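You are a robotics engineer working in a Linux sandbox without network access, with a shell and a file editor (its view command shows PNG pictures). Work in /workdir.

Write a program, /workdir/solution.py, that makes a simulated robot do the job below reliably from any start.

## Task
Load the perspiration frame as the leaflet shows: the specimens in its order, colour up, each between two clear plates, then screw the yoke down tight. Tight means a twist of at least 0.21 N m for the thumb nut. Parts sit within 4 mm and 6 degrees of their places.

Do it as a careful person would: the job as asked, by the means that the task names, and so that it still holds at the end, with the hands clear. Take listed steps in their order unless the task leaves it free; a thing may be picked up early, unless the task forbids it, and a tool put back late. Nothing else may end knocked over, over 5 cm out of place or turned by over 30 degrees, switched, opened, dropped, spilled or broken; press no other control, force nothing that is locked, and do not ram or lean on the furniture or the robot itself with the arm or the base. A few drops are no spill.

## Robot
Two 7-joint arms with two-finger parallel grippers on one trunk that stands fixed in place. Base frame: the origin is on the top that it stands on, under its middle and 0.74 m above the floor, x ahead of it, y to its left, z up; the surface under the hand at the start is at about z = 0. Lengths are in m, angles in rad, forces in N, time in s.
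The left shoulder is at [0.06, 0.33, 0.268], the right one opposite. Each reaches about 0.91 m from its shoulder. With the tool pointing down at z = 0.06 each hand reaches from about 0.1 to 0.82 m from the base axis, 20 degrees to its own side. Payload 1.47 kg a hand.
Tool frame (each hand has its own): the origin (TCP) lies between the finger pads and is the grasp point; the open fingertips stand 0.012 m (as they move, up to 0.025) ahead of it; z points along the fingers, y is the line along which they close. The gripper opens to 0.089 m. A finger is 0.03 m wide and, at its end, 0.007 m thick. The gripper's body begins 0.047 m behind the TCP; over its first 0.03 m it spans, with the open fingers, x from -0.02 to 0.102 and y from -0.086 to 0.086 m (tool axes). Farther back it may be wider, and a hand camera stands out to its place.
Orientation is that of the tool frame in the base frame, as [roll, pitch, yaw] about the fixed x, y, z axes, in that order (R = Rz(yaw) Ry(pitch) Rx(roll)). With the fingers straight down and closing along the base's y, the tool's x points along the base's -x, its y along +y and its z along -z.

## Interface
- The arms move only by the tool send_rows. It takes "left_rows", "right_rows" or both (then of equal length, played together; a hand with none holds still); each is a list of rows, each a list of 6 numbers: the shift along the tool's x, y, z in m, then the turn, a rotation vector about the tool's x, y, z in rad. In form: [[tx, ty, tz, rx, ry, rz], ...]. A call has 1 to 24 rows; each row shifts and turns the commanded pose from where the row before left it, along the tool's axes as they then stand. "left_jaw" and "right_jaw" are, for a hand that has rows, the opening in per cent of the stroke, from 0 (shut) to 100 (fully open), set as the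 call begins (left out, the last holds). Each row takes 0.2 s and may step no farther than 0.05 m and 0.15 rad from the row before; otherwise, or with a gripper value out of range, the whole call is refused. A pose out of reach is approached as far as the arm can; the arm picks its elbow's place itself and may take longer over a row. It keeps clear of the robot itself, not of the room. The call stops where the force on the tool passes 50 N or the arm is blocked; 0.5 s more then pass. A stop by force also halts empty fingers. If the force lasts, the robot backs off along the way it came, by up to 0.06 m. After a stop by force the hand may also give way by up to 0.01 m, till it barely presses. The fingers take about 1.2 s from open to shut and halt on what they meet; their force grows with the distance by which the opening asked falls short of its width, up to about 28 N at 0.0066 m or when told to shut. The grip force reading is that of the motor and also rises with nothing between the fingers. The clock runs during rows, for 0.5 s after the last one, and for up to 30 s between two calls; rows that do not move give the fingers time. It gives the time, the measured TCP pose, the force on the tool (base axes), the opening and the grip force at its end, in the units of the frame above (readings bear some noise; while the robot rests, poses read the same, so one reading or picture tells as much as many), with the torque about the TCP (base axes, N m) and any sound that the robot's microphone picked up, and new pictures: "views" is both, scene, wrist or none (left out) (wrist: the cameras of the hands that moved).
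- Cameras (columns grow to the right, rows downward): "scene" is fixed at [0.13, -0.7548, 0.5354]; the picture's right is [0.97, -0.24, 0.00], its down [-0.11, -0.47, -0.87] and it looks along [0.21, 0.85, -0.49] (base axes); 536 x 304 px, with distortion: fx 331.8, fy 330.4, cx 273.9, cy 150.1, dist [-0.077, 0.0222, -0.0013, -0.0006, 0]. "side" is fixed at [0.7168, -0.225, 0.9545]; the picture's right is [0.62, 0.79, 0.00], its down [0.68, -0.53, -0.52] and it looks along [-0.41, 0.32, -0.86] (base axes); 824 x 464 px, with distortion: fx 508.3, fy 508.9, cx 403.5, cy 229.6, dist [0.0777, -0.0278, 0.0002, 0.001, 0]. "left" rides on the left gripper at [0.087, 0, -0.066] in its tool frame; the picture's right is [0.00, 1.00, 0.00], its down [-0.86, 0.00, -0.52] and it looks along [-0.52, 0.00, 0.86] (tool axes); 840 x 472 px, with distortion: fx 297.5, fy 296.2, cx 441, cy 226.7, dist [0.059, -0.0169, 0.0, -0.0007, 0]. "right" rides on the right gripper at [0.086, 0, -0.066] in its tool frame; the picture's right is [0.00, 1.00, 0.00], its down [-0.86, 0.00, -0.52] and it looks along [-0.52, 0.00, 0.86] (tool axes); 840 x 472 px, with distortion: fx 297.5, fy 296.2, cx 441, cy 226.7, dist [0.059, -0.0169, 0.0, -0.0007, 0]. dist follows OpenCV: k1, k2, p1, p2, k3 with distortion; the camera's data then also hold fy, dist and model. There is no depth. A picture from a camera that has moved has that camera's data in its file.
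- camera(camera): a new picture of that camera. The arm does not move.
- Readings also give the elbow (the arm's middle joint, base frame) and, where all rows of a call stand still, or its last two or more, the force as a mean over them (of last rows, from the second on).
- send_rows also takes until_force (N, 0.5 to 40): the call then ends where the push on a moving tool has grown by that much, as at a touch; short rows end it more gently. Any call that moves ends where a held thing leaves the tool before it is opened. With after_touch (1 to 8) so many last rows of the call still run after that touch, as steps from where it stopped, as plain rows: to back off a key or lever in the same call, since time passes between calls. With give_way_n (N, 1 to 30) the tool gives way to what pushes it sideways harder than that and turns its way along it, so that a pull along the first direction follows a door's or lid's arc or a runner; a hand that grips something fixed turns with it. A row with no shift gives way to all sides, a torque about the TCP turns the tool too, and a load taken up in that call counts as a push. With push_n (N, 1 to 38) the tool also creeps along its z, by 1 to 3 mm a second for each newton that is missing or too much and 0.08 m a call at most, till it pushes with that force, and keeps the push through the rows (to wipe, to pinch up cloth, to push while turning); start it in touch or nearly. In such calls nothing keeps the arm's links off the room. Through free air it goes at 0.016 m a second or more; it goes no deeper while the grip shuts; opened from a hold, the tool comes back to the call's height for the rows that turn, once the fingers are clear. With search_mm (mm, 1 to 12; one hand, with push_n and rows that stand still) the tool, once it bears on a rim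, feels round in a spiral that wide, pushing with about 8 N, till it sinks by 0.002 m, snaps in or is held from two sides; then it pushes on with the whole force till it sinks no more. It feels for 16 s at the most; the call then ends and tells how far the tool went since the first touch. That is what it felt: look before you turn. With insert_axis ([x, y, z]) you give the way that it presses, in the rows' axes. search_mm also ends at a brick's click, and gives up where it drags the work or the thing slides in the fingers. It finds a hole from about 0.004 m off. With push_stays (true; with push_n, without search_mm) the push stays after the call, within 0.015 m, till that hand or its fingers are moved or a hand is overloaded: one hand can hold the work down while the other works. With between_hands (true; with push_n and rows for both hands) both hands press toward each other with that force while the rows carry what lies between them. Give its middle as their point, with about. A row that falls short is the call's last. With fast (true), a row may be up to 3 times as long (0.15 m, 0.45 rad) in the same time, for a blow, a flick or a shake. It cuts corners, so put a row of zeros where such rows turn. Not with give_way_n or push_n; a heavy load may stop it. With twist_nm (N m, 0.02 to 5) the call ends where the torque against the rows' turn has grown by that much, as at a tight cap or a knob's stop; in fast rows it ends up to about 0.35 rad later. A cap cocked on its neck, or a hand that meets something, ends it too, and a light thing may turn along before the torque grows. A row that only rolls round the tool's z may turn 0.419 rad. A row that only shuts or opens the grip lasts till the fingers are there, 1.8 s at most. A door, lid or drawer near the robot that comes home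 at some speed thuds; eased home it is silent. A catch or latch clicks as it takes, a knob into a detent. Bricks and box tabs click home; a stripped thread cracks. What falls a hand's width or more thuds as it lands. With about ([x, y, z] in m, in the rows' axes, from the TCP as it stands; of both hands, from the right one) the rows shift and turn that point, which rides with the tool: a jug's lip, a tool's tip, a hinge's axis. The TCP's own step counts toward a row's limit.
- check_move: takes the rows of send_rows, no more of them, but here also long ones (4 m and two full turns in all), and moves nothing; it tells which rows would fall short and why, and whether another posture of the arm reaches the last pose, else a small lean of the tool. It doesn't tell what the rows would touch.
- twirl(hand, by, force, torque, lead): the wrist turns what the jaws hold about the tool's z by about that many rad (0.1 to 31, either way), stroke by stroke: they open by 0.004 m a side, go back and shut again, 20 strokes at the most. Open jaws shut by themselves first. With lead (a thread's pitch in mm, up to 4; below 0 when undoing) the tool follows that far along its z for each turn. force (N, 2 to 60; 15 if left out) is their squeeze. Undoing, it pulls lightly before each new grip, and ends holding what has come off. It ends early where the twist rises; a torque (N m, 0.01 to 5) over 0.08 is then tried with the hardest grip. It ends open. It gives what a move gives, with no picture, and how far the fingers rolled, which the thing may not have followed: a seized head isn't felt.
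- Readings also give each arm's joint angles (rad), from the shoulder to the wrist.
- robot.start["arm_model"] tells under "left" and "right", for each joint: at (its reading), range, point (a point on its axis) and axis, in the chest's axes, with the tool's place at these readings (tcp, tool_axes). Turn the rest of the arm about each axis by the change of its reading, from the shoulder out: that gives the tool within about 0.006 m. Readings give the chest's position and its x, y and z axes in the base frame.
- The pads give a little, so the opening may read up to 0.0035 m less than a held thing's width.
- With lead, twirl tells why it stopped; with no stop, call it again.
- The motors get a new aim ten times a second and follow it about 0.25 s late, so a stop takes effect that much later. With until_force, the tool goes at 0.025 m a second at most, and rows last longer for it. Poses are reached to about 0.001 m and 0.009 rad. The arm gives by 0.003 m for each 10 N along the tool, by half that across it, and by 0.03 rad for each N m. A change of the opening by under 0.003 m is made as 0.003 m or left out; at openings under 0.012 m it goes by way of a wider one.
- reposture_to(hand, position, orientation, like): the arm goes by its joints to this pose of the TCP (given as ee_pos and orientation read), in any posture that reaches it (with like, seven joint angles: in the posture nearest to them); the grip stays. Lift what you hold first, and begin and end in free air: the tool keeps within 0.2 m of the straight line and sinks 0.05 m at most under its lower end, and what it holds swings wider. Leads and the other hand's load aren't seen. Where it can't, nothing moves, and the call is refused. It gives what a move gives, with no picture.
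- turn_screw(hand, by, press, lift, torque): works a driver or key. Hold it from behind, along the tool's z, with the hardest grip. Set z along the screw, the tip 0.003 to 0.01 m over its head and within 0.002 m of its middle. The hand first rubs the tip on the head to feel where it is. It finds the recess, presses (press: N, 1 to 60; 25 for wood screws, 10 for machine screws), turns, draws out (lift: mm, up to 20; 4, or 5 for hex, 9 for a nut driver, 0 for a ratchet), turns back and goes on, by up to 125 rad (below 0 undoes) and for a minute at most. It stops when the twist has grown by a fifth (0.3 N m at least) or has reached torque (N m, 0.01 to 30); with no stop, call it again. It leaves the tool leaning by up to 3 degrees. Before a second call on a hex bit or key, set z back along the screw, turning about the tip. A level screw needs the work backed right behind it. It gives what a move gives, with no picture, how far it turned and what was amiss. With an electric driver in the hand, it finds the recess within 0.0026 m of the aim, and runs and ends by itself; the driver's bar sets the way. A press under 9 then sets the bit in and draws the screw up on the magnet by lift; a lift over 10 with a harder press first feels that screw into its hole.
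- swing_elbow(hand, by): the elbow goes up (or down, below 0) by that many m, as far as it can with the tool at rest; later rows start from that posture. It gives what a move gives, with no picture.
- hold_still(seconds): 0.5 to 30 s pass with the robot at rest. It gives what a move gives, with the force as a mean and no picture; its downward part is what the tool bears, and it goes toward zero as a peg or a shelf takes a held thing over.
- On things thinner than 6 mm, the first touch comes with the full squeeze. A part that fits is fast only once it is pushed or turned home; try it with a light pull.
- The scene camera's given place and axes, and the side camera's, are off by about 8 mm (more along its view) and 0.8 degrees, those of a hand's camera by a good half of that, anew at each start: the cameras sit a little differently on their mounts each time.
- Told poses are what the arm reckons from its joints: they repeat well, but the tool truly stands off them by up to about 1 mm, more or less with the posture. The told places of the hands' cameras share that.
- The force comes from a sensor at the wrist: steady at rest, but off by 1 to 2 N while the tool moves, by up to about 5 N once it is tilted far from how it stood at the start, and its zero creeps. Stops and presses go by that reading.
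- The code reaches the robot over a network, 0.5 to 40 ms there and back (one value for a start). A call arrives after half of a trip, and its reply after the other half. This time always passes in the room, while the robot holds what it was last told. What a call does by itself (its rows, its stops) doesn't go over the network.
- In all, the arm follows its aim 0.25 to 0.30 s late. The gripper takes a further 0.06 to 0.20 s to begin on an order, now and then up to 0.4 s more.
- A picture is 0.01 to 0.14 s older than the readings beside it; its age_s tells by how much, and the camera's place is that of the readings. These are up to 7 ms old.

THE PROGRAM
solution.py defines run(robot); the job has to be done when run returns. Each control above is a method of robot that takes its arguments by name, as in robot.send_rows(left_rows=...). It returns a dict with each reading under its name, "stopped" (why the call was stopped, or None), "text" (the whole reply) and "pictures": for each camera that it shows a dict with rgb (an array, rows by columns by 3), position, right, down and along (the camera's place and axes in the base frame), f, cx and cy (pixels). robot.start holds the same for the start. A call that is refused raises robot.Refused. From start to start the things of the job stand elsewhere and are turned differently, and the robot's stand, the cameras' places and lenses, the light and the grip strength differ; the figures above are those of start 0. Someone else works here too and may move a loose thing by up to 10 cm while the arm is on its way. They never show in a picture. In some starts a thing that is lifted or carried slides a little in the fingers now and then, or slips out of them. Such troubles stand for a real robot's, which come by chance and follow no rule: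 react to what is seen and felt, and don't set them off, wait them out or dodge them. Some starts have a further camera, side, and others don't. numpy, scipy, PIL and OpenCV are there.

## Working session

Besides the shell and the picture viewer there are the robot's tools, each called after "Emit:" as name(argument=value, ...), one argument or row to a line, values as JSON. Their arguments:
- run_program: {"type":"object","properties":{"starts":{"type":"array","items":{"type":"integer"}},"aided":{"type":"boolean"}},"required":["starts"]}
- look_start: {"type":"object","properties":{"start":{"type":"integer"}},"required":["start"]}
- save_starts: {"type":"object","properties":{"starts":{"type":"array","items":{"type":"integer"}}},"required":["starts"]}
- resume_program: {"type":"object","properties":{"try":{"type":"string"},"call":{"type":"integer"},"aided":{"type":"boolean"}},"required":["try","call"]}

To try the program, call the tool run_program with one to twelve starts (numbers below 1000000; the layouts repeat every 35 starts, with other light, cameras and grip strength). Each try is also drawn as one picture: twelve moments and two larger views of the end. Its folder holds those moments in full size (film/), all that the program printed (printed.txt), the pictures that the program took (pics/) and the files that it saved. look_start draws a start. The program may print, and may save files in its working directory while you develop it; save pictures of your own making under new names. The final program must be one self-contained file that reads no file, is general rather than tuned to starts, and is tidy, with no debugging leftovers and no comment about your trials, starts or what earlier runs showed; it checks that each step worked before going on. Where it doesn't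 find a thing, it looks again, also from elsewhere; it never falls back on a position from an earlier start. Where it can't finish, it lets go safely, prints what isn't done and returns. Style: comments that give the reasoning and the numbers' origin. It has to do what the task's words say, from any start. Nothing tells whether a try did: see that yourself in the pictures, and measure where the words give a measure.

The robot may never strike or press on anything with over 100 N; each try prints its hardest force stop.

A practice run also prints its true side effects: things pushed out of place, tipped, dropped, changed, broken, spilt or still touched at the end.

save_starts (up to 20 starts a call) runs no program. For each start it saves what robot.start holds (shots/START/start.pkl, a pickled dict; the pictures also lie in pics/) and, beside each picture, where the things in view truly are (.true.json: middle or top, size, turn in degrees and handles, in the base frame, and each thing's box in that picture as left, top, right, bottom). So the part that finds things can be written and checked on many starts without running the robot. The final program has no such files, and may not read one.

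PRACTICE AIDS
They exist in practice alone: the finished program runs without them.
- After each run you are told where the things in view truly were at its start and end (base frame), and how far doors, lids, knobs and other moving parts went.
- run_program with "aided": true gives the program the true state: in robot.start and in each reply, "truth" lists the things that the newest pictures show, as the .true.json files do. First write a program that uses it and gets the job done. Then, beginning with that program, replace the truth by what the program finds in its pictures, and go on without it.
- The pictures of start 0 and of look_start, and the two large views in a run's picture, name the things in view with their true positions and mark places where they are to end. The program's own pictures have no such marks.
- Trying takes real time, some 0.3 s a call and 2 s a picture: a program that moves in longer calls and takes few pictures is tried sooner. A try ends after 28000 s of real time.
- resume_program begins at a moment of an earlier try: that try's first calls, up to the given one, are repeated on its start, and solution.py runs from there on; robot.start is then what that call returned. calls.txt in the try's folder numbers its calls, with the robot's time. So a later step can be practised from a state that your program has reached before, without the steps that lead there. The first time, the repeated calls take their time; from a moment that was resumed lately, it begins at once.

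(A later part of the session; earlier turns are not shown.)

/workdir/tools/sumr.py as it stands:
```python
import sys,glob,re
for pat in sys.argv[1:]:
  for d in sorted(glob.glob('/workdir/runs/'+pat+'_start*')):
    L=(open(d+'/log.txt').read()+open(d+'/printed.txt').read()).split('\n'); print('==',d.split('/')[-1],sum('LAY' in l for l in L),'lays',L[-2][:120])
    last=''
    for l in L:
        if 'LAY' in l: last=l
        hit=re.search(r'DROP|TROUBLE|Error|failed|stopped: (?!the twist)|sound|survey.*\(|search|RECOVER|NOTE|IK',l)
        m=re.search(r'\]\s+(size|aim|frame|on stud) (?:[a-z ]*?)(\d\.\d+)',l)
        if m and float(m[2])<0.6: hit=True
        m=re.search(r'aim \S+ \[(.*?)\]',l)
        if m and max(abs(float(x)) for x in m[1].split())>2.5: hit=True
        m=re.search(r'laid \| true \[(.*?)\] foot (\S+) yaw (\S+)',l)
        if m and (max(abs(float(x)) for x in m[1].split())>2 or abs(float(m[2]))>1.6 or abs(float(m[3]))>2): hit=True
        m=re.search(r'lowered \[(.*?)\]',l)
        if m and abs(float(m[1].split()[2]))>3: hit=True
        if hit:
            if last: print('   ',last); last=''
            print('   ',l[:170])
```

```bash
cd /workdir; cat dev/p1_core.py | head -c 29500
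```

```text
"""Load a perspiration frame as its leaflet shows and screw the yoke down.

The hand cameras find the parts and read the leaflet. Each part is pinched across its width,
measured again in the fingers just above the frame, and lowered until it is felt to seat.
Lengths are in m, angles in rad, forces in N; poses are 4 x 4 matrices in the base frame.
"""
import contextlib
import copy
import itertools
from dataclasses import dataclass

import cv2
import numpy as np
from scipy.optimize import least_squares
from scipy.spatial.transform import Rotation

# ----------------------------------------------------------------------------------------------
# The kit's dimensions. A part's origin is the middle of its underside, its x runs along it.
# ----------------------------------------------------------------------------------------------
RACK_TOP = 0.012                       # rails on which plates and specimens wait
STUD_X, STUD_TOP = 0.0625, 0.090       # the two studs; a plate has 1 mm of play at each
PIN_X, PIN_Y, PIN_TOP = 0.040, 0.0325, 0.060     # the four guide pins, with as much play
LEAFLET_WIDTH, LEAFLET_HEIGHT = 0.42, 0.265
LEAFLET_LEAN = np.radians(30)          # backward from its foot edge
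WALL = 0.23                            # behind that edge: its 0.19 m stand and the top's rim


@dataclass(frozen=True)
class Kind:
    name: str
    length: float
    width: float
    thickness: float        # up to the face whose outline is seen
    rest: float             # the height of its underside where it waits
    hue: float = None       # in degrees, against the grey top; None for bare metal
    chamfer: float = 0.0007


FRAME = Kind("frame", 0.170, 0.090, 0.014, 0.0)
PLATE = Kind("clear plate", 0.115, 0.058, 0.005, RACK_TOP, 190, 0.0004)
SPECIMENS = [Kind(f"{colour} specimen", 0.100, 0.040, 0.0024, RACK_TOP, angle, 0.0)
             for colour, angle in (("red", 1), ("yellow", 51), ("green", 130), ("blue", 226))]
BACK = Kind("specimen's back", 0.100, 0.040, 0.0024, 0.0, 45, 0.0)
PRESSURE_PLATE = Kind("pressure plate", 0.115, 0.058, 0.006, RACK_TOP, None, 0.0004)
YOKE = Kind("yoke", 0.158, 0.026, 0.008, 0.0, 207, 0.0004)
NUT = Kind("thumb nut", 0.030, 0.030, 0.016, 0.0, 48)
UPTURNED_NUT = Kind("upturned nut", 0.030, 0.030, 0.016, 0.0, 48)
KIT = {FRAME: 1, PLATE: 5, **dict.fromkeys(SPECIMENS, 1), PRESSURE_PLATE: 1, YOKE: 1, NUT: 2}
BOSS_X, BOSS_TOP = 0.033, 0.022        # the pressure plate's two black spring bosses
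NUT_BORE, YOKE_BORE = 0.0085, 0.010
PITCH, LEAD_IN = 0.00125, 0.004        # M8; a nut sinks that far before its thread bears
HUB_HEIGHT, HUB_WIDTH = 0.005, 0.018   # the boss under a nut's knurled head

# The robot's figures, from its data sheet.
STROKE = 0.0889
ROW_STEP, ROW_TURN, MAX_ROWS = 0.045, 0.135, 24     # a tenth under the limits of a row
STILL = [0.0] * 6
TRAVEL_Z = 0.14                        # fingertips and load then pass 25 mm over the studs
RISKY = 50                             # the cost of a way that is only a last resort


class Trouble(Exception):
    """A step that could not be done."""


class NoWay(Trouble):
    """An arm can't get to a pose."""


class Missing(Trouble):
    """Something that the job needs is nowhere to be seen."""


class Dropped(Trouble):
    """The fingers have lost their part."""


# ----------------------------------------------------------------------------------------------
# Poses
# ----------------------------------------------------------------------------------------------
def rotation(vector):
    return cv2.Rodrigues(np.asarray(vector, float))[0]


def rotation_vector(matrix):
    return Rotation.from_matrix(matrix).as_rotvec()


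def make_pose(position=(0, 0, 0), matrix=None):
    pose = np.eye(4)
    pose[:3, 3] = position
    if matrix is not None:
        pose[:3, :3] = matrix
    return pose


def flat_pose(x, y, z, yaw):
    return make_pose((x, y, z), rotation((0, 0, yaw)))


def nudge(change):
    """The pose of a small shift (first three numbers) and turn (last three)."""
    return make_pose(change[:3], rotation(change[3:6]))


def inverse(pose):
    return make_pose(-pose[:3, :3].T @ pose[:3, 3], pose[:3, :3].T)


def apply(pose, points):
    return np.asarray(points) @ pose[:3, :3].T + pose[:3, 3]


def shifted(pose, x=0.0, y=0.0, z=0.0):
    return make_pose(pose[:3, 3] + (x, y, z), pose[:3, :3])


def at_height(pose, z):
    return shifted(pose, z=z - pose[2, 3])


def heading(pose):
    """The yaw of a part, or of a hand (the way its camera faces), read from the y axis."""
    return np.arctan2(-pose[0, 1], pose[1, 1])


def direction(angle):
    return np.array([np.cos(angle), np.sin(angle)])


def corners(length, width, low, high):
    return np.array(list(itertools.product((length / 2, -length / 2), (width / 2, -width / 2),
                                           (low, high))))


def wrap(angle):
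    return (angle + np.pi) % (2 * np.pi) - np.pi


FINGERS_DOWN = make_pose(matrix=np.diag([-1.0, 1.0, -1.0]))


def hand_pose(x, y, z, yaw, lean=0.0):
    """Fingers down, the camera facing along yaw; a lean swings the fingertips that way."""
    return flat_pose(x, y, z, yaw) @ nudge((0, 0, 0, 0, -lean, 0)) @ FINGERS_DOWN


def between(start, end, step, turn):
    """Poses at even steps along the straight way from start (left out) to end."""
    shift = end[:3, 3] - start[:3, 3]
    swing = rotation_vector(start[:3, :3].T @ end[:3, :3])
    count = max(1, int(np.ceil(max(np.linalg.norm(shift) / step, np.linalg.norm(swing) / turn))))
    return [make_pose(start[:3, 3] + shift * k, start[:3, :3] @ rotation(swing * k))
            for k in np.arange(1, count + 1) / count]


def subdivide(start, poses, step, turn):
    return [p for a, b in zip([start] + poses, poses) for p in between(a, b, step, turn)]


def as_rows(start, poses):
    steps = [inverse(a) @ b for a, b in zip([start] + poses, poses)]
    return [s[:3, 3].tolist() + rotation_vector(s[:3, :3]).tolist() for s in steps]


def fingertip(gap):
    """How far the fingertips stand ahead of the TCP. They ride on 55 mm links, which gives
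    the data sheet's 12 mm when open and its 25 mm at the most."""
    across = 0.0355 - (STROKE - gap) / 2
    return np.sqrt(0.055 ** 2 - across ** 2) - 0.030


def hand_balls(tool, gap, load=None):
    """Balls (x, y, z, radius) that cover the hand with its camera, and the ends of a load."""
    balls = [(0, 0, -0.11, 0.05), (0, 0, -0.07, 0.035), (0.087, 0, -0.074, 0.024),
             (0.062, 0, -0.105, 0.022), (-0.052, 0, -0.09, 0.025)]
    for side in (1, -1):
        balls += [(0, side * (gap / 2 + 0.006), 0.004, 0.017),
                  (0, side * (gap / 2 + 0.014), -0.03, 0.022),
                  (0, side * (gap / 2 + 0.016), -0.06, 0.026)]
        if load:
            balls.append((side * (load.length - load.width) / 2, 0, 0.02, load.width / 2))
    balls = np.array(balls)
    return np.c_[apply(tool, balls[:, :3]), balls[:, 3]]


# ----------------------------------------------------------------------------------------------
# One arm: its readings, its kinematics and its plain moves
# ----------------------------------------------------------------------------------------------
class Arm:
    def __init__(self, robot, readings, side):
        self.robot, self.readings, self.side = robot, readings, side
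        self.outward = 1 if side == "left" else -1
        model = robot.start["arm_model"][side]
        chest = make_pose(robot.start["chest position"], np.array(robot.start["chest axes"]).T)
        self.points = apply(chest, model["point"])
        self.axes = np.array(model["axis"]) @ chest[:3, :3].T
        self.axes /= np.linalg.norm(self.axes, axis=1, keepdims=True)
        self.zero = np.array(model["at"])
        self.tool = chest @ make_pose(model["tcp"], np.array(model["tool_axes"]).T)
        self.low, self.high = np.array(model["range"]).T
        self.shoulder = self.points[0]
        picture = robot.start["pictures"][side]
        axes = np.array([picture[name] for name in ("right", "down", "along")]).T
        camera = make_pose(picture["position"], Rotation.from_matrix(axes).as_matrix())
        self.mount = inverse(self.pose) @ camera     # as told; calibrating corrects it
        self.calibrated = False
        self.cast = np.zeros(3)                      # the camera's tint on the grey top
        self.shade = None                            # and how bright that is to it
        self.load = None                             # the kind of part in the fingers,
        self.grip = None                             # its pose in the tool's axes,
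        self.span = None                             # and how wide it is between them
        self.target = self.pose                      # where the next rows will start from

    @property
    def pose(self):
        turn = Rotation.from_euler("xyz", self.readings[self.side + "_orientation"])
        return make_pose(self.readings[self.side + "_ee_pos"], turn.as_matrix())

    @property
    def joints(self):
        return np.array(self.readings[self.side + "_joint angles"])

    @property
    def gap(self):
        return self.readings[self.side + "_finger_gap"]

    @property
    def force(self):
        return np.array(self.readings[self.side + "_ft_force"])

    @property
    def torque(self):
        return np.array(self.readings[self.side + "_torque"])

    def polar(self, point):
        """Distance and bearing of a point from the shoulder's upright axis."""
        x, y = point[:2] - self.shoulder[:2]
        return np.hypot(x, y), np.arctan2(y, x)

    def around(self, radius, bearing):
        return self.shoulder[:2] + radius * direction(bearing)

    def with_eye_at(self, eye, yaw, lean):
        """The pose of the hand that has its camera at a place."""
        tool = hand_pose(0, 0, 0, yaw, lean)
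        return shifted(tool, *(eye - (tool @ self.mount)[:3, 3]))

    def forward(self, joints):
        """The joints' points and axes, and the tool's pose, at these joint angles."""
        turn, shift = np.eye(3), np.zeros(3)
        points, axes = np.empty((7, 3)), np.empty((7, 3))
        for i, angle in enumerate(joints - self.zero):
            points[i], axes[i] = turn @ self.points[i] + shift, turn @ self.axes[i]
            turn = turn @ rotation(self.axes[i] * angle)
            shift = points[i] - turn @ self.points[i]
        return points, axes, make_pose(shift, turn) @ self.tool

    def solve(self, pose, joints, rounds=12, locked=None):
        """Joint angles near the given ones that reach the pose (damped least squares), or None.
        One joint may be locked."""
        joints, free = np.array(joints, float), np.arange(7) != locked
        for _ in range(rounds):
            points, axes, tool = self.forward(joints)
            miss = np.r_[pose[:3, 3] - tool[:3, 3],
                         0.3 * rotation_vector(pose[:3, :3] @ tool[:3, :3].T)]
            if np.linalg.norm(miss) < 0.001:
                return joints
            jacobian = np.vstack([np.cross(axes, tool[:3, 3] - points).T, 0.3 * axes.T]) * free
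            step = jacobian.T @ np.linalg.solve(jacobian @ jacobian.T + 1e-4 * np.eye(6), miss)
            joints += step / max(1.0, np.abs(step).max() / 0.4)
        return None

    def follow(self, joints, poses):
        """The postures that the arm takes along a string of poses, or None. With a joint at the
        end of its range the robot may stand still or throw its elbow about, so that won't do."""
        postures, least = [], min(0.04, self.slack(joints) - 0.005)
        for pose in subdivide(self.forward(joints)[2], poses, 0.04, 0.3):
            joints = self.solve(pose, joints)
            if joints is None or self.slack(joints) < least:
                return None
            postures.append(joints)
        return postures

    def slack(self, joints):
        """How far the joint nearest to an end of its range is from it."""
        return min((joints - self.low).min(), (self.high - joints).min())

    def postures(self, pose):
        """Postures that reach a pose, told apart by the forearm's roll: with the elbow upright,
        or swung to either side."""
        radius, bearing = self.polar(pose[:3, 3])
        stretch = np.interp(radius, (0.2, 0.7), (0.0, 1.0))
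        seeds = [(-0.5 * roll, 1.8 * stretch - 0.6, roll, 2.8 - 2.2 * stretch, roll, 0.9, 0.0)
                 for roll in (0.0, 0.4, -0.4, 0.9, -0.9)]
        found = []
        for seed in np.array(seeds):
            seed[0] -= self.outward * bearing
            points, axes, tool = self.forward(seed)
            seed[6] = wrap(heading(pose) - heading(tool)) * np.sign(axes[6, 2])
            joints = self.solve(pose, seed, rounds=30, locked=4)
            if joints is None:
                continue
            joints[[0, 2, 6]] = wrap(joints[[0, 2, 6]])
            if self.slack(joints) > 0.05 and all(np.abs(joints - f).max() > 0.1 for f in found):
                found.append(joints)
        return found

    def through(self, poses):
        """Strings of postures along the poses, spreading from the one nearest to the column,
        where the choice is narrowest."""
        first = int(np.argmin([self.polar(p[:3, 3])[0] + 0.1 * p[2, 3] for p in poses]))
        for joints in self.postures(poses[first]):
            back, on = self.follow(joints, poses[first::-1]), self.follow(joints, poses[first:])
            if back and on:
                yield back[::-1] + on

    def balls(self, joints, gap):
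        """Balls that cover the links, and those that cover the hand."""
        points, axes, tool = self.forward(joints)
        elbow, wrist, flange = points[3], points[4], points[6]
        forearm = wrist - 0.26 * axes[4] * np.sign(axes[4] @ (wrist - elbow))
        chain = [((self.shoulder + points[2]) / 2, 0.07), (points[2], 0.07), (elbow, 0.085),
                 (forearm, 0.06), ((2 * forearm + wrist) / 3, 0.055),
                 ((forearm + 2 * wrist) / 3, 0.055), (wrist, 0.07),
                 (flange - 0.08 * tool[:3, 2], 0.05), (flange, 0.045)]
        return np.array([np.r_[p, r] for p, r in chain]), hand_balls(tool, gap, self.load)

    def call(self, control, **arguments):
        """Give an order, keep its readings and return why it stopped, if it did."""
        reply = getattr(self.robot, control)(**arguments)
        self.readings.update(reply)
        if reply["stopped"] or control != "send_rows" or "push_n" in arguments:
            self.target = self.pose
        if self.load and "left the tool" in (reply["stopped"] or ""):
            raise Dropped(f"the {self.load.name} has slipped out of the fingers")
        return reply["stopped"]

    def send(self, rows, gap=None, **options):
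        if gap is not None:
            options[self.side + "_jaw"] = float(np.clip(100 * gap / STROKE, 0, 100))
        for first in range(0, len(rows), MAX_ROWS):
            options[self.side + "_rows"] = rows[first:first + MAX_ROWS]
            stopped = self.call("send_rows", **options)
            if stopped:
                return stopped
        return None

    def move(self, poses, step=ROW_STEP, **options):
        """Go straight from pose to pose. The arm follows 0.3 s late and pictures are up to
        0.14 s old, so two still rows end the move."""
        start = self.target
        rows = as_rows(start, subdivide(start, poses, step, ROW_TURN))
        guess = self.follow(self.joints, poses); q0 = self.joints  #DBG
        stopped = self.send(rows + [STILL] * 2, **options)
        if guess and not stopped and np.linalg.norm(self.forward(guess[-1])[0][3] - self.forward(self.joints)[0][3]) > 0.04: log('  IK', self.side, len(rows), q0, guess[-1], self.joints)  #DBG
        if not stopped:
            # Rows go on from the commanded pose, round which the joints stick by half a
            # millimetre. Over short moves the readings are averaged to know that pose.
            miss = inverse(poses[-1]) @ self.pose
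            miss = np.r_[miss[:3, 3], rotation_vector(miss[:3, :3])]
            way = np.linalg.norm(self.pose[:3, 3] - start[:3, 3]) + 10 * np.linalg.norm(miss[:3])
            self.target = poses[-1] @ nudge(min(1, 0.15 + way / 0.04) * miss)
            if np.linalg.norm(miss[:3]) > 0.007:        # more than it gives under a touch
                raise NoWay(f"the {self.side} hand falls short")
        return stopped

    def feel_down(self, goal, step, up=(0, 0, 1)):
        """Go down to a pose, or until something is touched; returns whether it was. The force
        reads up to 2 N off in motion, so a touch counts when a second try gets no farther."""
        height = lambda: (self.pose - goal)[:3, 3] @ up
        for _ in range(5):
            before = height()
            line = [shifted(goal, *np.multiply(up, max(before - 0.0005, 0))), goal]
            if not self.move(line, step=step, until_force=3.5):
                return False
            if height() > before - 0.0006:
                break
        return True

    def set_gap(self, gap):
        return self.send([STILL], gap=gap)

    def holds(self):
        """The pads give a little, so the opening may read 3.5 mm under a part's width."""
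        return self.gap > self.span - 0.0045

    def twirl(self, angle, torque):
        """Screw on what is between the fingers. Returns whether the twist rose to torque. A weak
        squeeze would let them slide round a tight nut unawares, so it grows with the torque."""
        stopped = self.call("twirl", hand=self.side, by=float(angle), lead=1000 * PITCH,
                            torque=torque, force=float(np.clip(300 * torque, 15, 60)))
        return "torque asked" in (stopped or "")

    def swing_to(self, joints):
        """Go to a posture by the joints. The robot refuses a swing that takes the tool 0.2 m off
        the straight line, so a wide one is made in parts."""
        change = np.abs(joints - self.joints)
        parts = int(change.max() > 0.03) + int(change[:6].max() / 0.9)
        for posture in np.linspace(self.joints, joints, parts + 1)[1:]:
            pose = self.forward(posture)[2]
            angles = Rotation.from_matrix(pose[:3, :3]).as_euler("xyz")
            stopped = self.call("reposture_to", hand=self.side, position=pose[:3, 3].tolist(),
                                orientation=angles.tolist(), like=posture.tolist())
            if stopped:
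                raise Trouble(stopped)

    def accepts(self, poses):
        """Whether the robot's own check finds the whole way in reach and clear of itself."""
        rows = as_rows(self.pose, poses)
        reply = self.robot.check_move(**{self.side + "_rows": rows})
        return "fall short" not in reply["text"]


# ----------------------------------------------------------------------------------------------
# Finding ways that keep clear of the room
# ----------------------------------------------------------------------------------------------
def rod_clearance(balls, start, end, radius):
    start, along = np.asarray(start, float), np.subtract(end, start)
    share = np.clip((balls[:, :3] - start) @ along / (along @ along), 0, 1)
    distance = np.linalg.norm(balls[:, :3] - start - share[:, None] * along, axis=1)
    return (distance - balls[:, 3] - radius).min()


class Pilot:
    """Plans the arms' ways. The robot keeps clear of itself, but knows nothing of the room."""

    def __init__(self, robot):
        self.robot = robot
        readings = dict(robot.start)
        self.arms = [Arm(robot, readings, side) for side in ("left", "right")]
        self.leaflet = None     # origin in the middle of its foot edge, x pointing behind it
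        self.wall = None        # its distance from that edge

    def set_room(self, leaflet):
        """The wall can't be nearer to a shoulder than the 0.13 m that its arm takes up."""
        self.leaflet = leaflet
        shoulders = apply(inverse(leaflet), [arm.shoulder for arm in self.arms])
        self.wall = max(WALL, shoulders[:, 0].max() + 0.13)

    def other(self, arm):
        return self.arms[arm is self.arms[0]]

    def room_clearance(self, links, hand):
        """The least distance of the arm from the top, the leaflet and the wall behind that."""
        least = (links[:, 2] - links[:, 3]).min()
        if self.leaflet is not None:
            balls = np.vstack([links, hand])
            x, y, z = apply(inverse(self.leaflet), balls[:, :3]).T
            before = z * np.sin(LEAFLET_LEAN) - x * np.cos(LEAFLET_LEAN)
            outside = np.maximum.reduce([before, z - LEAFLET_HEIGHT, -x])
            beside = np.abs(y) - LEAFLET_WIDTH / 2
            wedge = np.hypot(np.maximum(outside, 0), np.maximum(beside, 0))
            least = min(least, (wedge - balls[:, 3]).min(), (self.wall - x - balls[:, 3]).min())
        return least

    def own_clearance(self, arm, links, hand, other):
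        """A rough measure of the room that the robot's own check will find: from the arm's
        column, the mast between the arms, and the other arm with its column and shoulder."""
        column = rod_clearance(hand, np.r_[arm.shoulder[:2], 0], arm.shoulder, 0.066)
        folded = np.linalg.norm(links[6, :3] - arm.shoulder) - 0.138
        balls = np.vstack([links, hand])
        mast = rod_clearance(balls, (0, 0, 0), (-0.1, 0, 0.9), 0.05)
        shoulder = self.other(arm).shoulder
        apart = np.linalg.norm(balls[:, None, :3] - other[:, :3], axis=2) - other[:, 3]
        return min(column, folded, mast, (apart.min(1) - balls[:, 3]).min() - 0.01,
                   rod_clearance(balls, np.r_[shoulder[:2], 0], shoulder, 0.07),
                   rod_clearance(balls, shoulder, shoulder + (0, 0, 0.01), 0.145))

    def crowding(self, arm, postures, gap, alone=False):
        """What it costs that these postures come close to something; infinite if they meet it."""
        room = own = np.inf
        other = np.vstack(self.other(arm).balls(self.other(arm).joints, STROKE))
        other = other[:1] if alone else other
        for joints in postures:
            links, hand = arm.balls(joints, gap)
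            room = min(room, self.room_clearance(links, hand))
            own = min(own, self.own_clearance(arm, links, hand, other))
        if room < 0.002 or own < -0.02:
            return np.inf
        return 60 * max(0, 0.025 - room) + 100 * max(0, 0.01 - own)

    def judge(self, arm, postures, gap, alone=False):
        """How awkward it is to go through these postures by rows; infinite if they won't do.
        An elbow that is swung far to the side brings the forearm down on the shoulder. And there
        is no telling the robot's way where the wrist turns over, or where the upper arm comes
        upright with the elbow swung."""
        if postures is None:
            return np.inf
        _, lean, spin, _, roll, _, _ = np.array(postures).T
        swung = np.abs(np.sin(lean) * np.sin(spin)).max()
        risky = swung > 0.8 or np.abs([spin, roll]).max() > 1.8 or (np.abs(np.diff(spin)) > 0.4).any()
        slack = min(arm.slack(q) for q in postures)
        return (RISKY * risky + 15 * max(0, 0.3 - slack) ** 1.5 + 10 * max(0, swung - 0.6)
                + self.crowding(arm, postures, gap, alone))

    def routes(self, arm, goal):
        """Ways to a goal: low or over the leaflet, straight or round the shoulder, and with
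        the wrist turning either way."""
        start = arm.pose
        turn = wrap(heading(goal) - heading(start))
        (r0, a0), (r1, a1) = arm.polar(start[:3, 3]), arm.polar(goal[:3, 3])
        upright = [rotation((0, 0, -heading(p))) @ p[:3, :3] for p in (start, goal)]
        tilt = rotation_vector(upright[0].T @ upright[1])
        for floor in (TRAVEL_Z, 0.22, 0.34):
            z0, z1 = max(floor, start[2, 3]), max(floor, goal[2, 3])
            for swing, bent in itertools.product((turn, turn - np.copysign(2 * np.pi, turn)),
                                                 (False, True)):
                route = [at_height(start, z0)]
                for k in np.arange(1, 7) / 6:
                    place = start[:2, 3] + k * (goal[:2, 3] - start[:2, 3])
                    if bent:
                        radius = max(r0 + k * (r1 - r0), 0.24 if k < 1 else 0)
                        place = arm.around(radius, a0 + k * (a1 - a0))
                    matrix = (rotation((0, 0, heading(start) + k * swing)) @ upright[0]
                              @ rotation(k * tilt))
                    route.append(make_pose(np.r_[place, z0 + k * (z1 - z0)], matrix))
                yield floor, route + [goal]

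    def by_rows(self, arm, options, gap):
        """The best way to the first pose of an option without a change of posture: the option,
        the route, and how awkward the rest of the option is then."""
        ranked = []
        for index, poses in enumerate(options):
            lowest = np.inf
            for floor, route in self.routes(arm, poses[0]):
                if floor > lowest:
                    break
                there = arm.follow(arm.joints, route)
                work = self.judge(arm, there and arm.follow(there[-1], poses), gap)
                way = self.judge(arm, there, gap) if work < np.inf else np.inf
                if way < np.inf:
                    travel = np.abs(np.diff([arm.joints] + there, axis=0)).sum()
                    ranked.append((work + 0.5 * way + 0.1 * travel + 0.05 * index, index, route,
                                   work + RISKY * (way >= RISKY)))
                if way < 1:
                    lowest = floor
        for _, index, route, work in sorted(ranked, key=lambda entry: entry[0])[:6]:
            if arm.accepts(route + options[index][1:]):
                return index, route, work
        return None, None, np.inf

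    def stages(self, arm, pose):
        """Free places near the arm's column, where it can change its posture."""
        bearing = arm.polar(pose[:3, 3])[1]
        for aside in (0.0, 0.5, -0.5, 1.0, -1.0):
            place = arm.around(0.27, bearing + aside)
            yield hand_pose(*place, 0.23, heading(pose) + aside)

    def new_postures(self, arm, options, gap):
        """Postures at a stage from which an option can be done, the best first, each with how
        awkward the option is then. For a small change the hand can stay where it is."""
        ranked, here = [], at_height(arm.pose, max(arm.pose[2, 3], 0.2))
        for index, poses in enumerate(options):
            lift = at_height(poses[0], max(poses[0][2, 3], TRAVEL_Z))
            for postures in arm.through(poses):
                work = self.judge(arm, postures, gap)
                if work >= RISKY:
                    continue
                for number, stage in enumerate([here, *self.stages(arm, poses[0])]):
                    back = arm.follow(postures[0], [lift, stage])
                    way = self.judge(arm, back, gap)
                    change = np.abs(back[-1] - arm.joints)[:6] if back else None
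                    if way < RISKY and (stage is not here or change.max() < 0.9):
                        ranked.append((work + 0.5 * way + 0.1 * change.sum() + 0.3 * number
                                       + 0.05 * index, stage, back[-1], work))
                        break
        distinct_ones = []
        for _, stage, joints, work in sorted(ranked, key=lambda entry: entry[0]):
            if all(np.abs(joints - other).max() > 0.5 for _, other, _ in distinct_ones):
                distinct_ones.append((stage, joints, work))
        return distinct_ones

    def in_reach(self, arm, options, gap):
        """Whether some posture does one of the options, wherever the other arm is now."""
        return any(self.judge(arm, postures, gap, alone=True) < RISKY
                   for poses in options for postures in arm.through(poses))

    def swings(self, arm, stage, joints):
        """Strings of postures that lead to one at a stage: straight; by turning the whole arm
        to where there is more room, and by way of the plainest posture there; or high up."""
        yield [joints]
        now, then = (arm.polar(pose[:3, 3])[1] for pose in (arm.pose, stage))
        for bearing in sorted((now, then, 0, 0.6, -0.6), key=lambda b: abs(b - now) + abs(b - then)):
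            first, last = (q + arm.outward * (at - bearing) * np.eye(7)[0]
                           for q, at in ((arm.joints, now), (joints, then)))
            plain = arm.postures(hand_pose(*arm.around(0.27, bearing), 0.23, bearing))[0]
            plain[6] = (first[6] + last[6]) / 2
            yield [first, plain, last, joints]
        yield [np.r_[q[:3], 1.9, q[4:]] for q in (arm.joints, joints)] + [joints]

    def change_posture(self, arm, stage, joints, gap):
        """Swing by the joints to a posture at a stage, from a stage, if that is clear."""
        near = [[s] for s in self.stages(arm, make_pose(stage[:3, 3], arm.pose[:3, :3]))]
        near += [[s] for s in self.stages(arm, arm.pose)]
        stays = np.linalg.norm((stage - arm.pose)[:2, 3]) < 0.005
        route = [stage] if stays else self.by_rows(arm, near, gap)[1]
        self.run(arm, route or [at_height(arm.pose, max(arm.pose[2, 3], 0.23))])
        for way in self.swings(arm, stage, joints):
            swing = np.vstack([np.linspace(a, b, 12) for a, b in zip([arm.joints] + way, way)])
            tools = np.array([arm.forward(posture)[2] for posture in swing])
            level = not arm.load or (tools
```

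```bash
cd /workdir; python3 tools/sumr.py 039 | cut -c1-190 | head -70; sed -n '/^def bare_room/,/^def /p' dev/p2b_find.py dev/p2c_fit.py dev/p2d_fallen.py | head -50
```

```text
== 039_start0 0 lays real 201
    [43] NOTE fetched
    [48]   NOTE set aside [ 433.3 -398.1    0.2] 0.0298
    [54]   NOTE turn over [ 444.8 -391.6   26.8   33.1 -123.5   16.5] [-0.2 -0.1  0.3] [ 0.46  0.79 -0.46  1.76 -0.11  1.49  2.64]
    [55]   NOTE gap 29.2 [-0.3  0.3  0.5]
    [59]   NOTE stand 29.2 [-1.5  0.2 -2.3] [ 0.25  0.05 -0.54  2.72  1.64  0.41  0.77]
    [62]   NOTE turn over [ 442.2 -393.1   32.8   33.1 -123.5   16.5] [0.2 0.7 0.5] [ 0.54  0.79 -0.56  1.77 -0.06  1.48  2.6 ]
    [63]   NOTE gap 28.8 [-0.6  0.   0.3]
    [67]   NOTE stand 28.8 [-1.3  0.2 -1.9] [ 0.36  0.06 -0.65  2.72  1.64  0.42  0.78]
    [78]   RECOVER thumb nut 2.81 [-333.7 -395.6   -2.1] [-0. -1.] | true [0.7 0.7] foot 2.1 yaw 5.9 tilt 175
    [78] NOTE turned [('thumb nut', False, np.float64(2.81))]
    [95]   NOTE set aside [ 433.6 -398.     1.2] 0.0277
    [101]   NOTE turn over [ 444.8 -391.6   26.8   33.1 -123.5   16.5] [ 0.1 -0.2  0.7] [ 0.19  0.73 -0.15  1.75 -0.28  1.52  2.8 ]
    [102]   NOTE gap 28.8 [-0.6  0.2  0.8]
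    [106]   NOTE stand 28.8 [-1.6 -0.  -2.6] [-0.12  0.04 -0.17  2.72  1.61  0.4   0.79]
    [109]   NOTE turn over [ 442.2 -393.1   32.8   33.1 -123.5   16.5] [ 0.   0.4 -0.7] [ 0.28  0.72 -0.25  1.77 -0.24  1.51  2.76]
    [110]   NOTE gap 29.2 [-0.6 -0.1  0.5]
    [114]   NOTE stand 29.2 [-1.2 -0.3 -2.2] [-0.02  0.05 -0.28  2.72  1.64  0.41  0.77]
    [125]   RECOVER thumb nut 2.84 [-333.9 -395.6   -0.8] [1. 1.] | true [-0.   0.3] foot 0.8 yaw 21.4 tilt 0
    [137] NOTE fetched again
    [142]   NOTE set aside [ 434.2 -398.    -0.1] 0.0272
    [160]   RECOVER rim 542 [21.81 32.18]
    [160]   RECOVER thumb nut 2.4 [-328.4 -399.    15. ] [90.  0.] | true [0.  0.2] foot -19.0 yaw -87.9 tilt 90
    [174]   NOTE set aside [ 505.2 -362.6   16.8] 0.0272
    [186]   RECOVER thumb nut 2.84 [-262.4 -437.8   -0.8] [0. 0.] | true [-0.2 -0.3] foot 0.8 yaw 62.3 tilt 0
    [198] NOTE fetched from rim
    [203]   NOTE set aside [ 506.9 -356.2   -0.1] 0.0277
== 039_start56 0 lays real 322
    [38]   frame 0.58 [-0.7 -0.2  0.2  0.1] | true [0.2 1.1] foot -0.2 yaw -0.2 tilt 0
    [41]   NOTE frame gap 0.0077 [ 0.2 -1.7 -0.2] -0.0625 167.4376950539657 0.14
    [43]   NOTE frame moved 0.0077 [-2.6  5.6  0. ] [ -2.3 133.9   4.7   0.5  -0.3  -0.3]
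    [48]   NOTE hemmed -0.000875685070912513
    [57] NOTE fetched
    [62]   NOTE set aside [573.9 728.5   0.4] 0.0299
    [68]   NOTE turn over [567.5 739.5  26.8 122.6 -70.8  61.1] [-0.4 -0.1  0.3] [-1.06  1.38  0.31  0.63  0.52  1.58 -2.1 ]
    [69]   NOTE gap 30.099999999999998 [ 0.8 -0.3  0.8]
    [73]   NOTE stand 30.099999999999998 [-1.4 -0.1 -2.9] [-0.21  0.92 -0.36  1.38 -0.33  0.95 -1.29]
    [76]   NOTE turn over [569.  736.9  32.8 122.6 -70.8  61.1] [-0.1 -0.2 -0.6] [-1.08  1.34  0.35  0.7   0.49  1.54 -2.09]
    [77]   NOTE gap 29.1 [ 0.8 -0.6  0.9]
      [78] send_rows stopped: stopped in row 3 (left hand): the held thing left the tool
    [80]   NOTE stand 22.1 [-33.6  -0.5  13.9] [-1.08  1.34  0.35  0.69  0.49  1.55 -2.09]
    [92]   RECOVER rim 519 [20.78 32.97]
    [92]   RECOVER thumb nut 2.4 [ 519.7 -418.8   15.2] [90.  0.] | true [ 0.  -0.3] foot -19.0 yaw 86.1 tilt 90
    [92] NOTE turned [('thumb nut', False, 2.4)]
    [107]   NOTE set aside [569.8 732.1  17.3] 0.0277
    [119]   RECOVER thumb nut 2.86 [ 534.4 -411.6    0. ] [ 0. -3.] | true [0.8 0.6] foot 0.2 yaw -2.7 tilt 0
    [129] NOTE fetched again
    [129] NOTE the left hand finds no way there
    [135]   NOTE set aside [573.6 729.2  -0.4] 0.0273
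    [146]   NOTE look again thumb nut
    [162]   RECOVER thumb nut 2.85 [ 532.3 -416.5   -1.5] [-0. -1.] | true [ 0.2 -0.6] foot 0.7 yaw -68.2 tilt 0
    [173] NOTE fetched
    [178]   NOTE set aside [573.9 728.6  -0.4] 0.0273
    [184]   NOTE turn over [ 580.2  717.5   26.8  -65.3 -113.1  -32.5] [-0.4  0.7 -0.4] [-0.14  1.08 -0.37  1.24 -0.65  1.15  2.11]
    [185]   NOTE gap 29.6 [1.9 0.2 2.4]
    [189]   NOTE stand 29.6 [-1.4 -0.1 -2.1] [-1.02  1.07  0.28  1.06  0.29  1.23  1.11]
    [192]   NOTE turn over [ 578.7  720.1   32.8  -65.3 -113.1  -32.5] [0.5 0.1 0.1] [-0.08  1.07 -0.46  1.28 -0.57  1.1   2.07]
    [193]   NOTE gap 28.8 [ 0.8 -0.5  0.7]
    [197]   NOTE stand 28.8 [-0.9 -0.1 -1.8] [-0.99  1.07  0.23  1.05  0.33  1.25  1.09]
    [209]   RECOVER thumb nut 2.8 [ 541.2 -412.9   -3. ] [1. 1.] | true [ 0.4 -0.1] foot 2.2 yaw -29.6 tilt 180
    [209] NOTE turned [('thumb nut', False, np.float64(2.8))]
    [225]   NOTE set aside [574.7 728.5  -0.1] 0.0274
    [231]   NOTE turn over [ 580.2  717.5   26.8  -65.3 -113.1  -32.5] [-0.4  0.4 -0.2] [-0.09  1.09 -0.45  1.26 -0.57  1.11  2.08]
    [232]   NOTE gap 30.099999999999998 [ 1.6 -0.6  0.6]
    [236]   NOTE stand 30.099999999999998 [-1.9  1.1 -3.1] [-0.98  1.07  0.21  1.05  0.35  1.25  1.09]
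    [239]   NOTE turn over [ 578.7  720.1   32.8  -65.3 -113.1  -32.5] [ 0.7 -0.3  0.3] [-0.04  1.09 -0.53  1.29 -0.5   1.08  2.04]
    [240]   NOTE gap 29.1 [ 1.1 -0.6  0.5]
    [244]   NOTE stand 28.8 [-1.6  0.7 -3.3] [-0.97  1.06  0.18  1.04  0.38  1.26  1.07]
    [256]   RECOVER thumb nut 2.81 [ 540.6 -415.3   -1.1] [ 0. -5.] | true [0.8 0.8] foot 0.3 yaw 27.4 tilt 0
    [266] NOTE fetched again
def bare_room(views):
    """A function that tells how far the top is bare all round a place, by most of the views."""
    cell, steps = 0.005, np.arange(-170, 171) * 0.005
    layers = []
    for view in views:
        colours, free = view.patch(flat_pose(0.4, 0, 0, 0), steps, steps)
        odd = (np.abs(hue(colours)) > 0.1) | (np.abs(colours.mean(-1) - view.arm.shade) > 0.38)
        layers.append(np.ma.array(odd, mask=~free))
    bare = np.ma.stack(layers).mean(0).filled(1) < 0.6
    room = cell * cv2.distanceTransform(bare.astype(np.uint8), cv2.DIST_L2, 5)

    def at(place):
        column, row = np.rint((place[:2] - (0.4, 0)) / cell + 170).astype(int).clip(0, 340)
        return room[row, column]
    return at


def find_leaflet(views):
```

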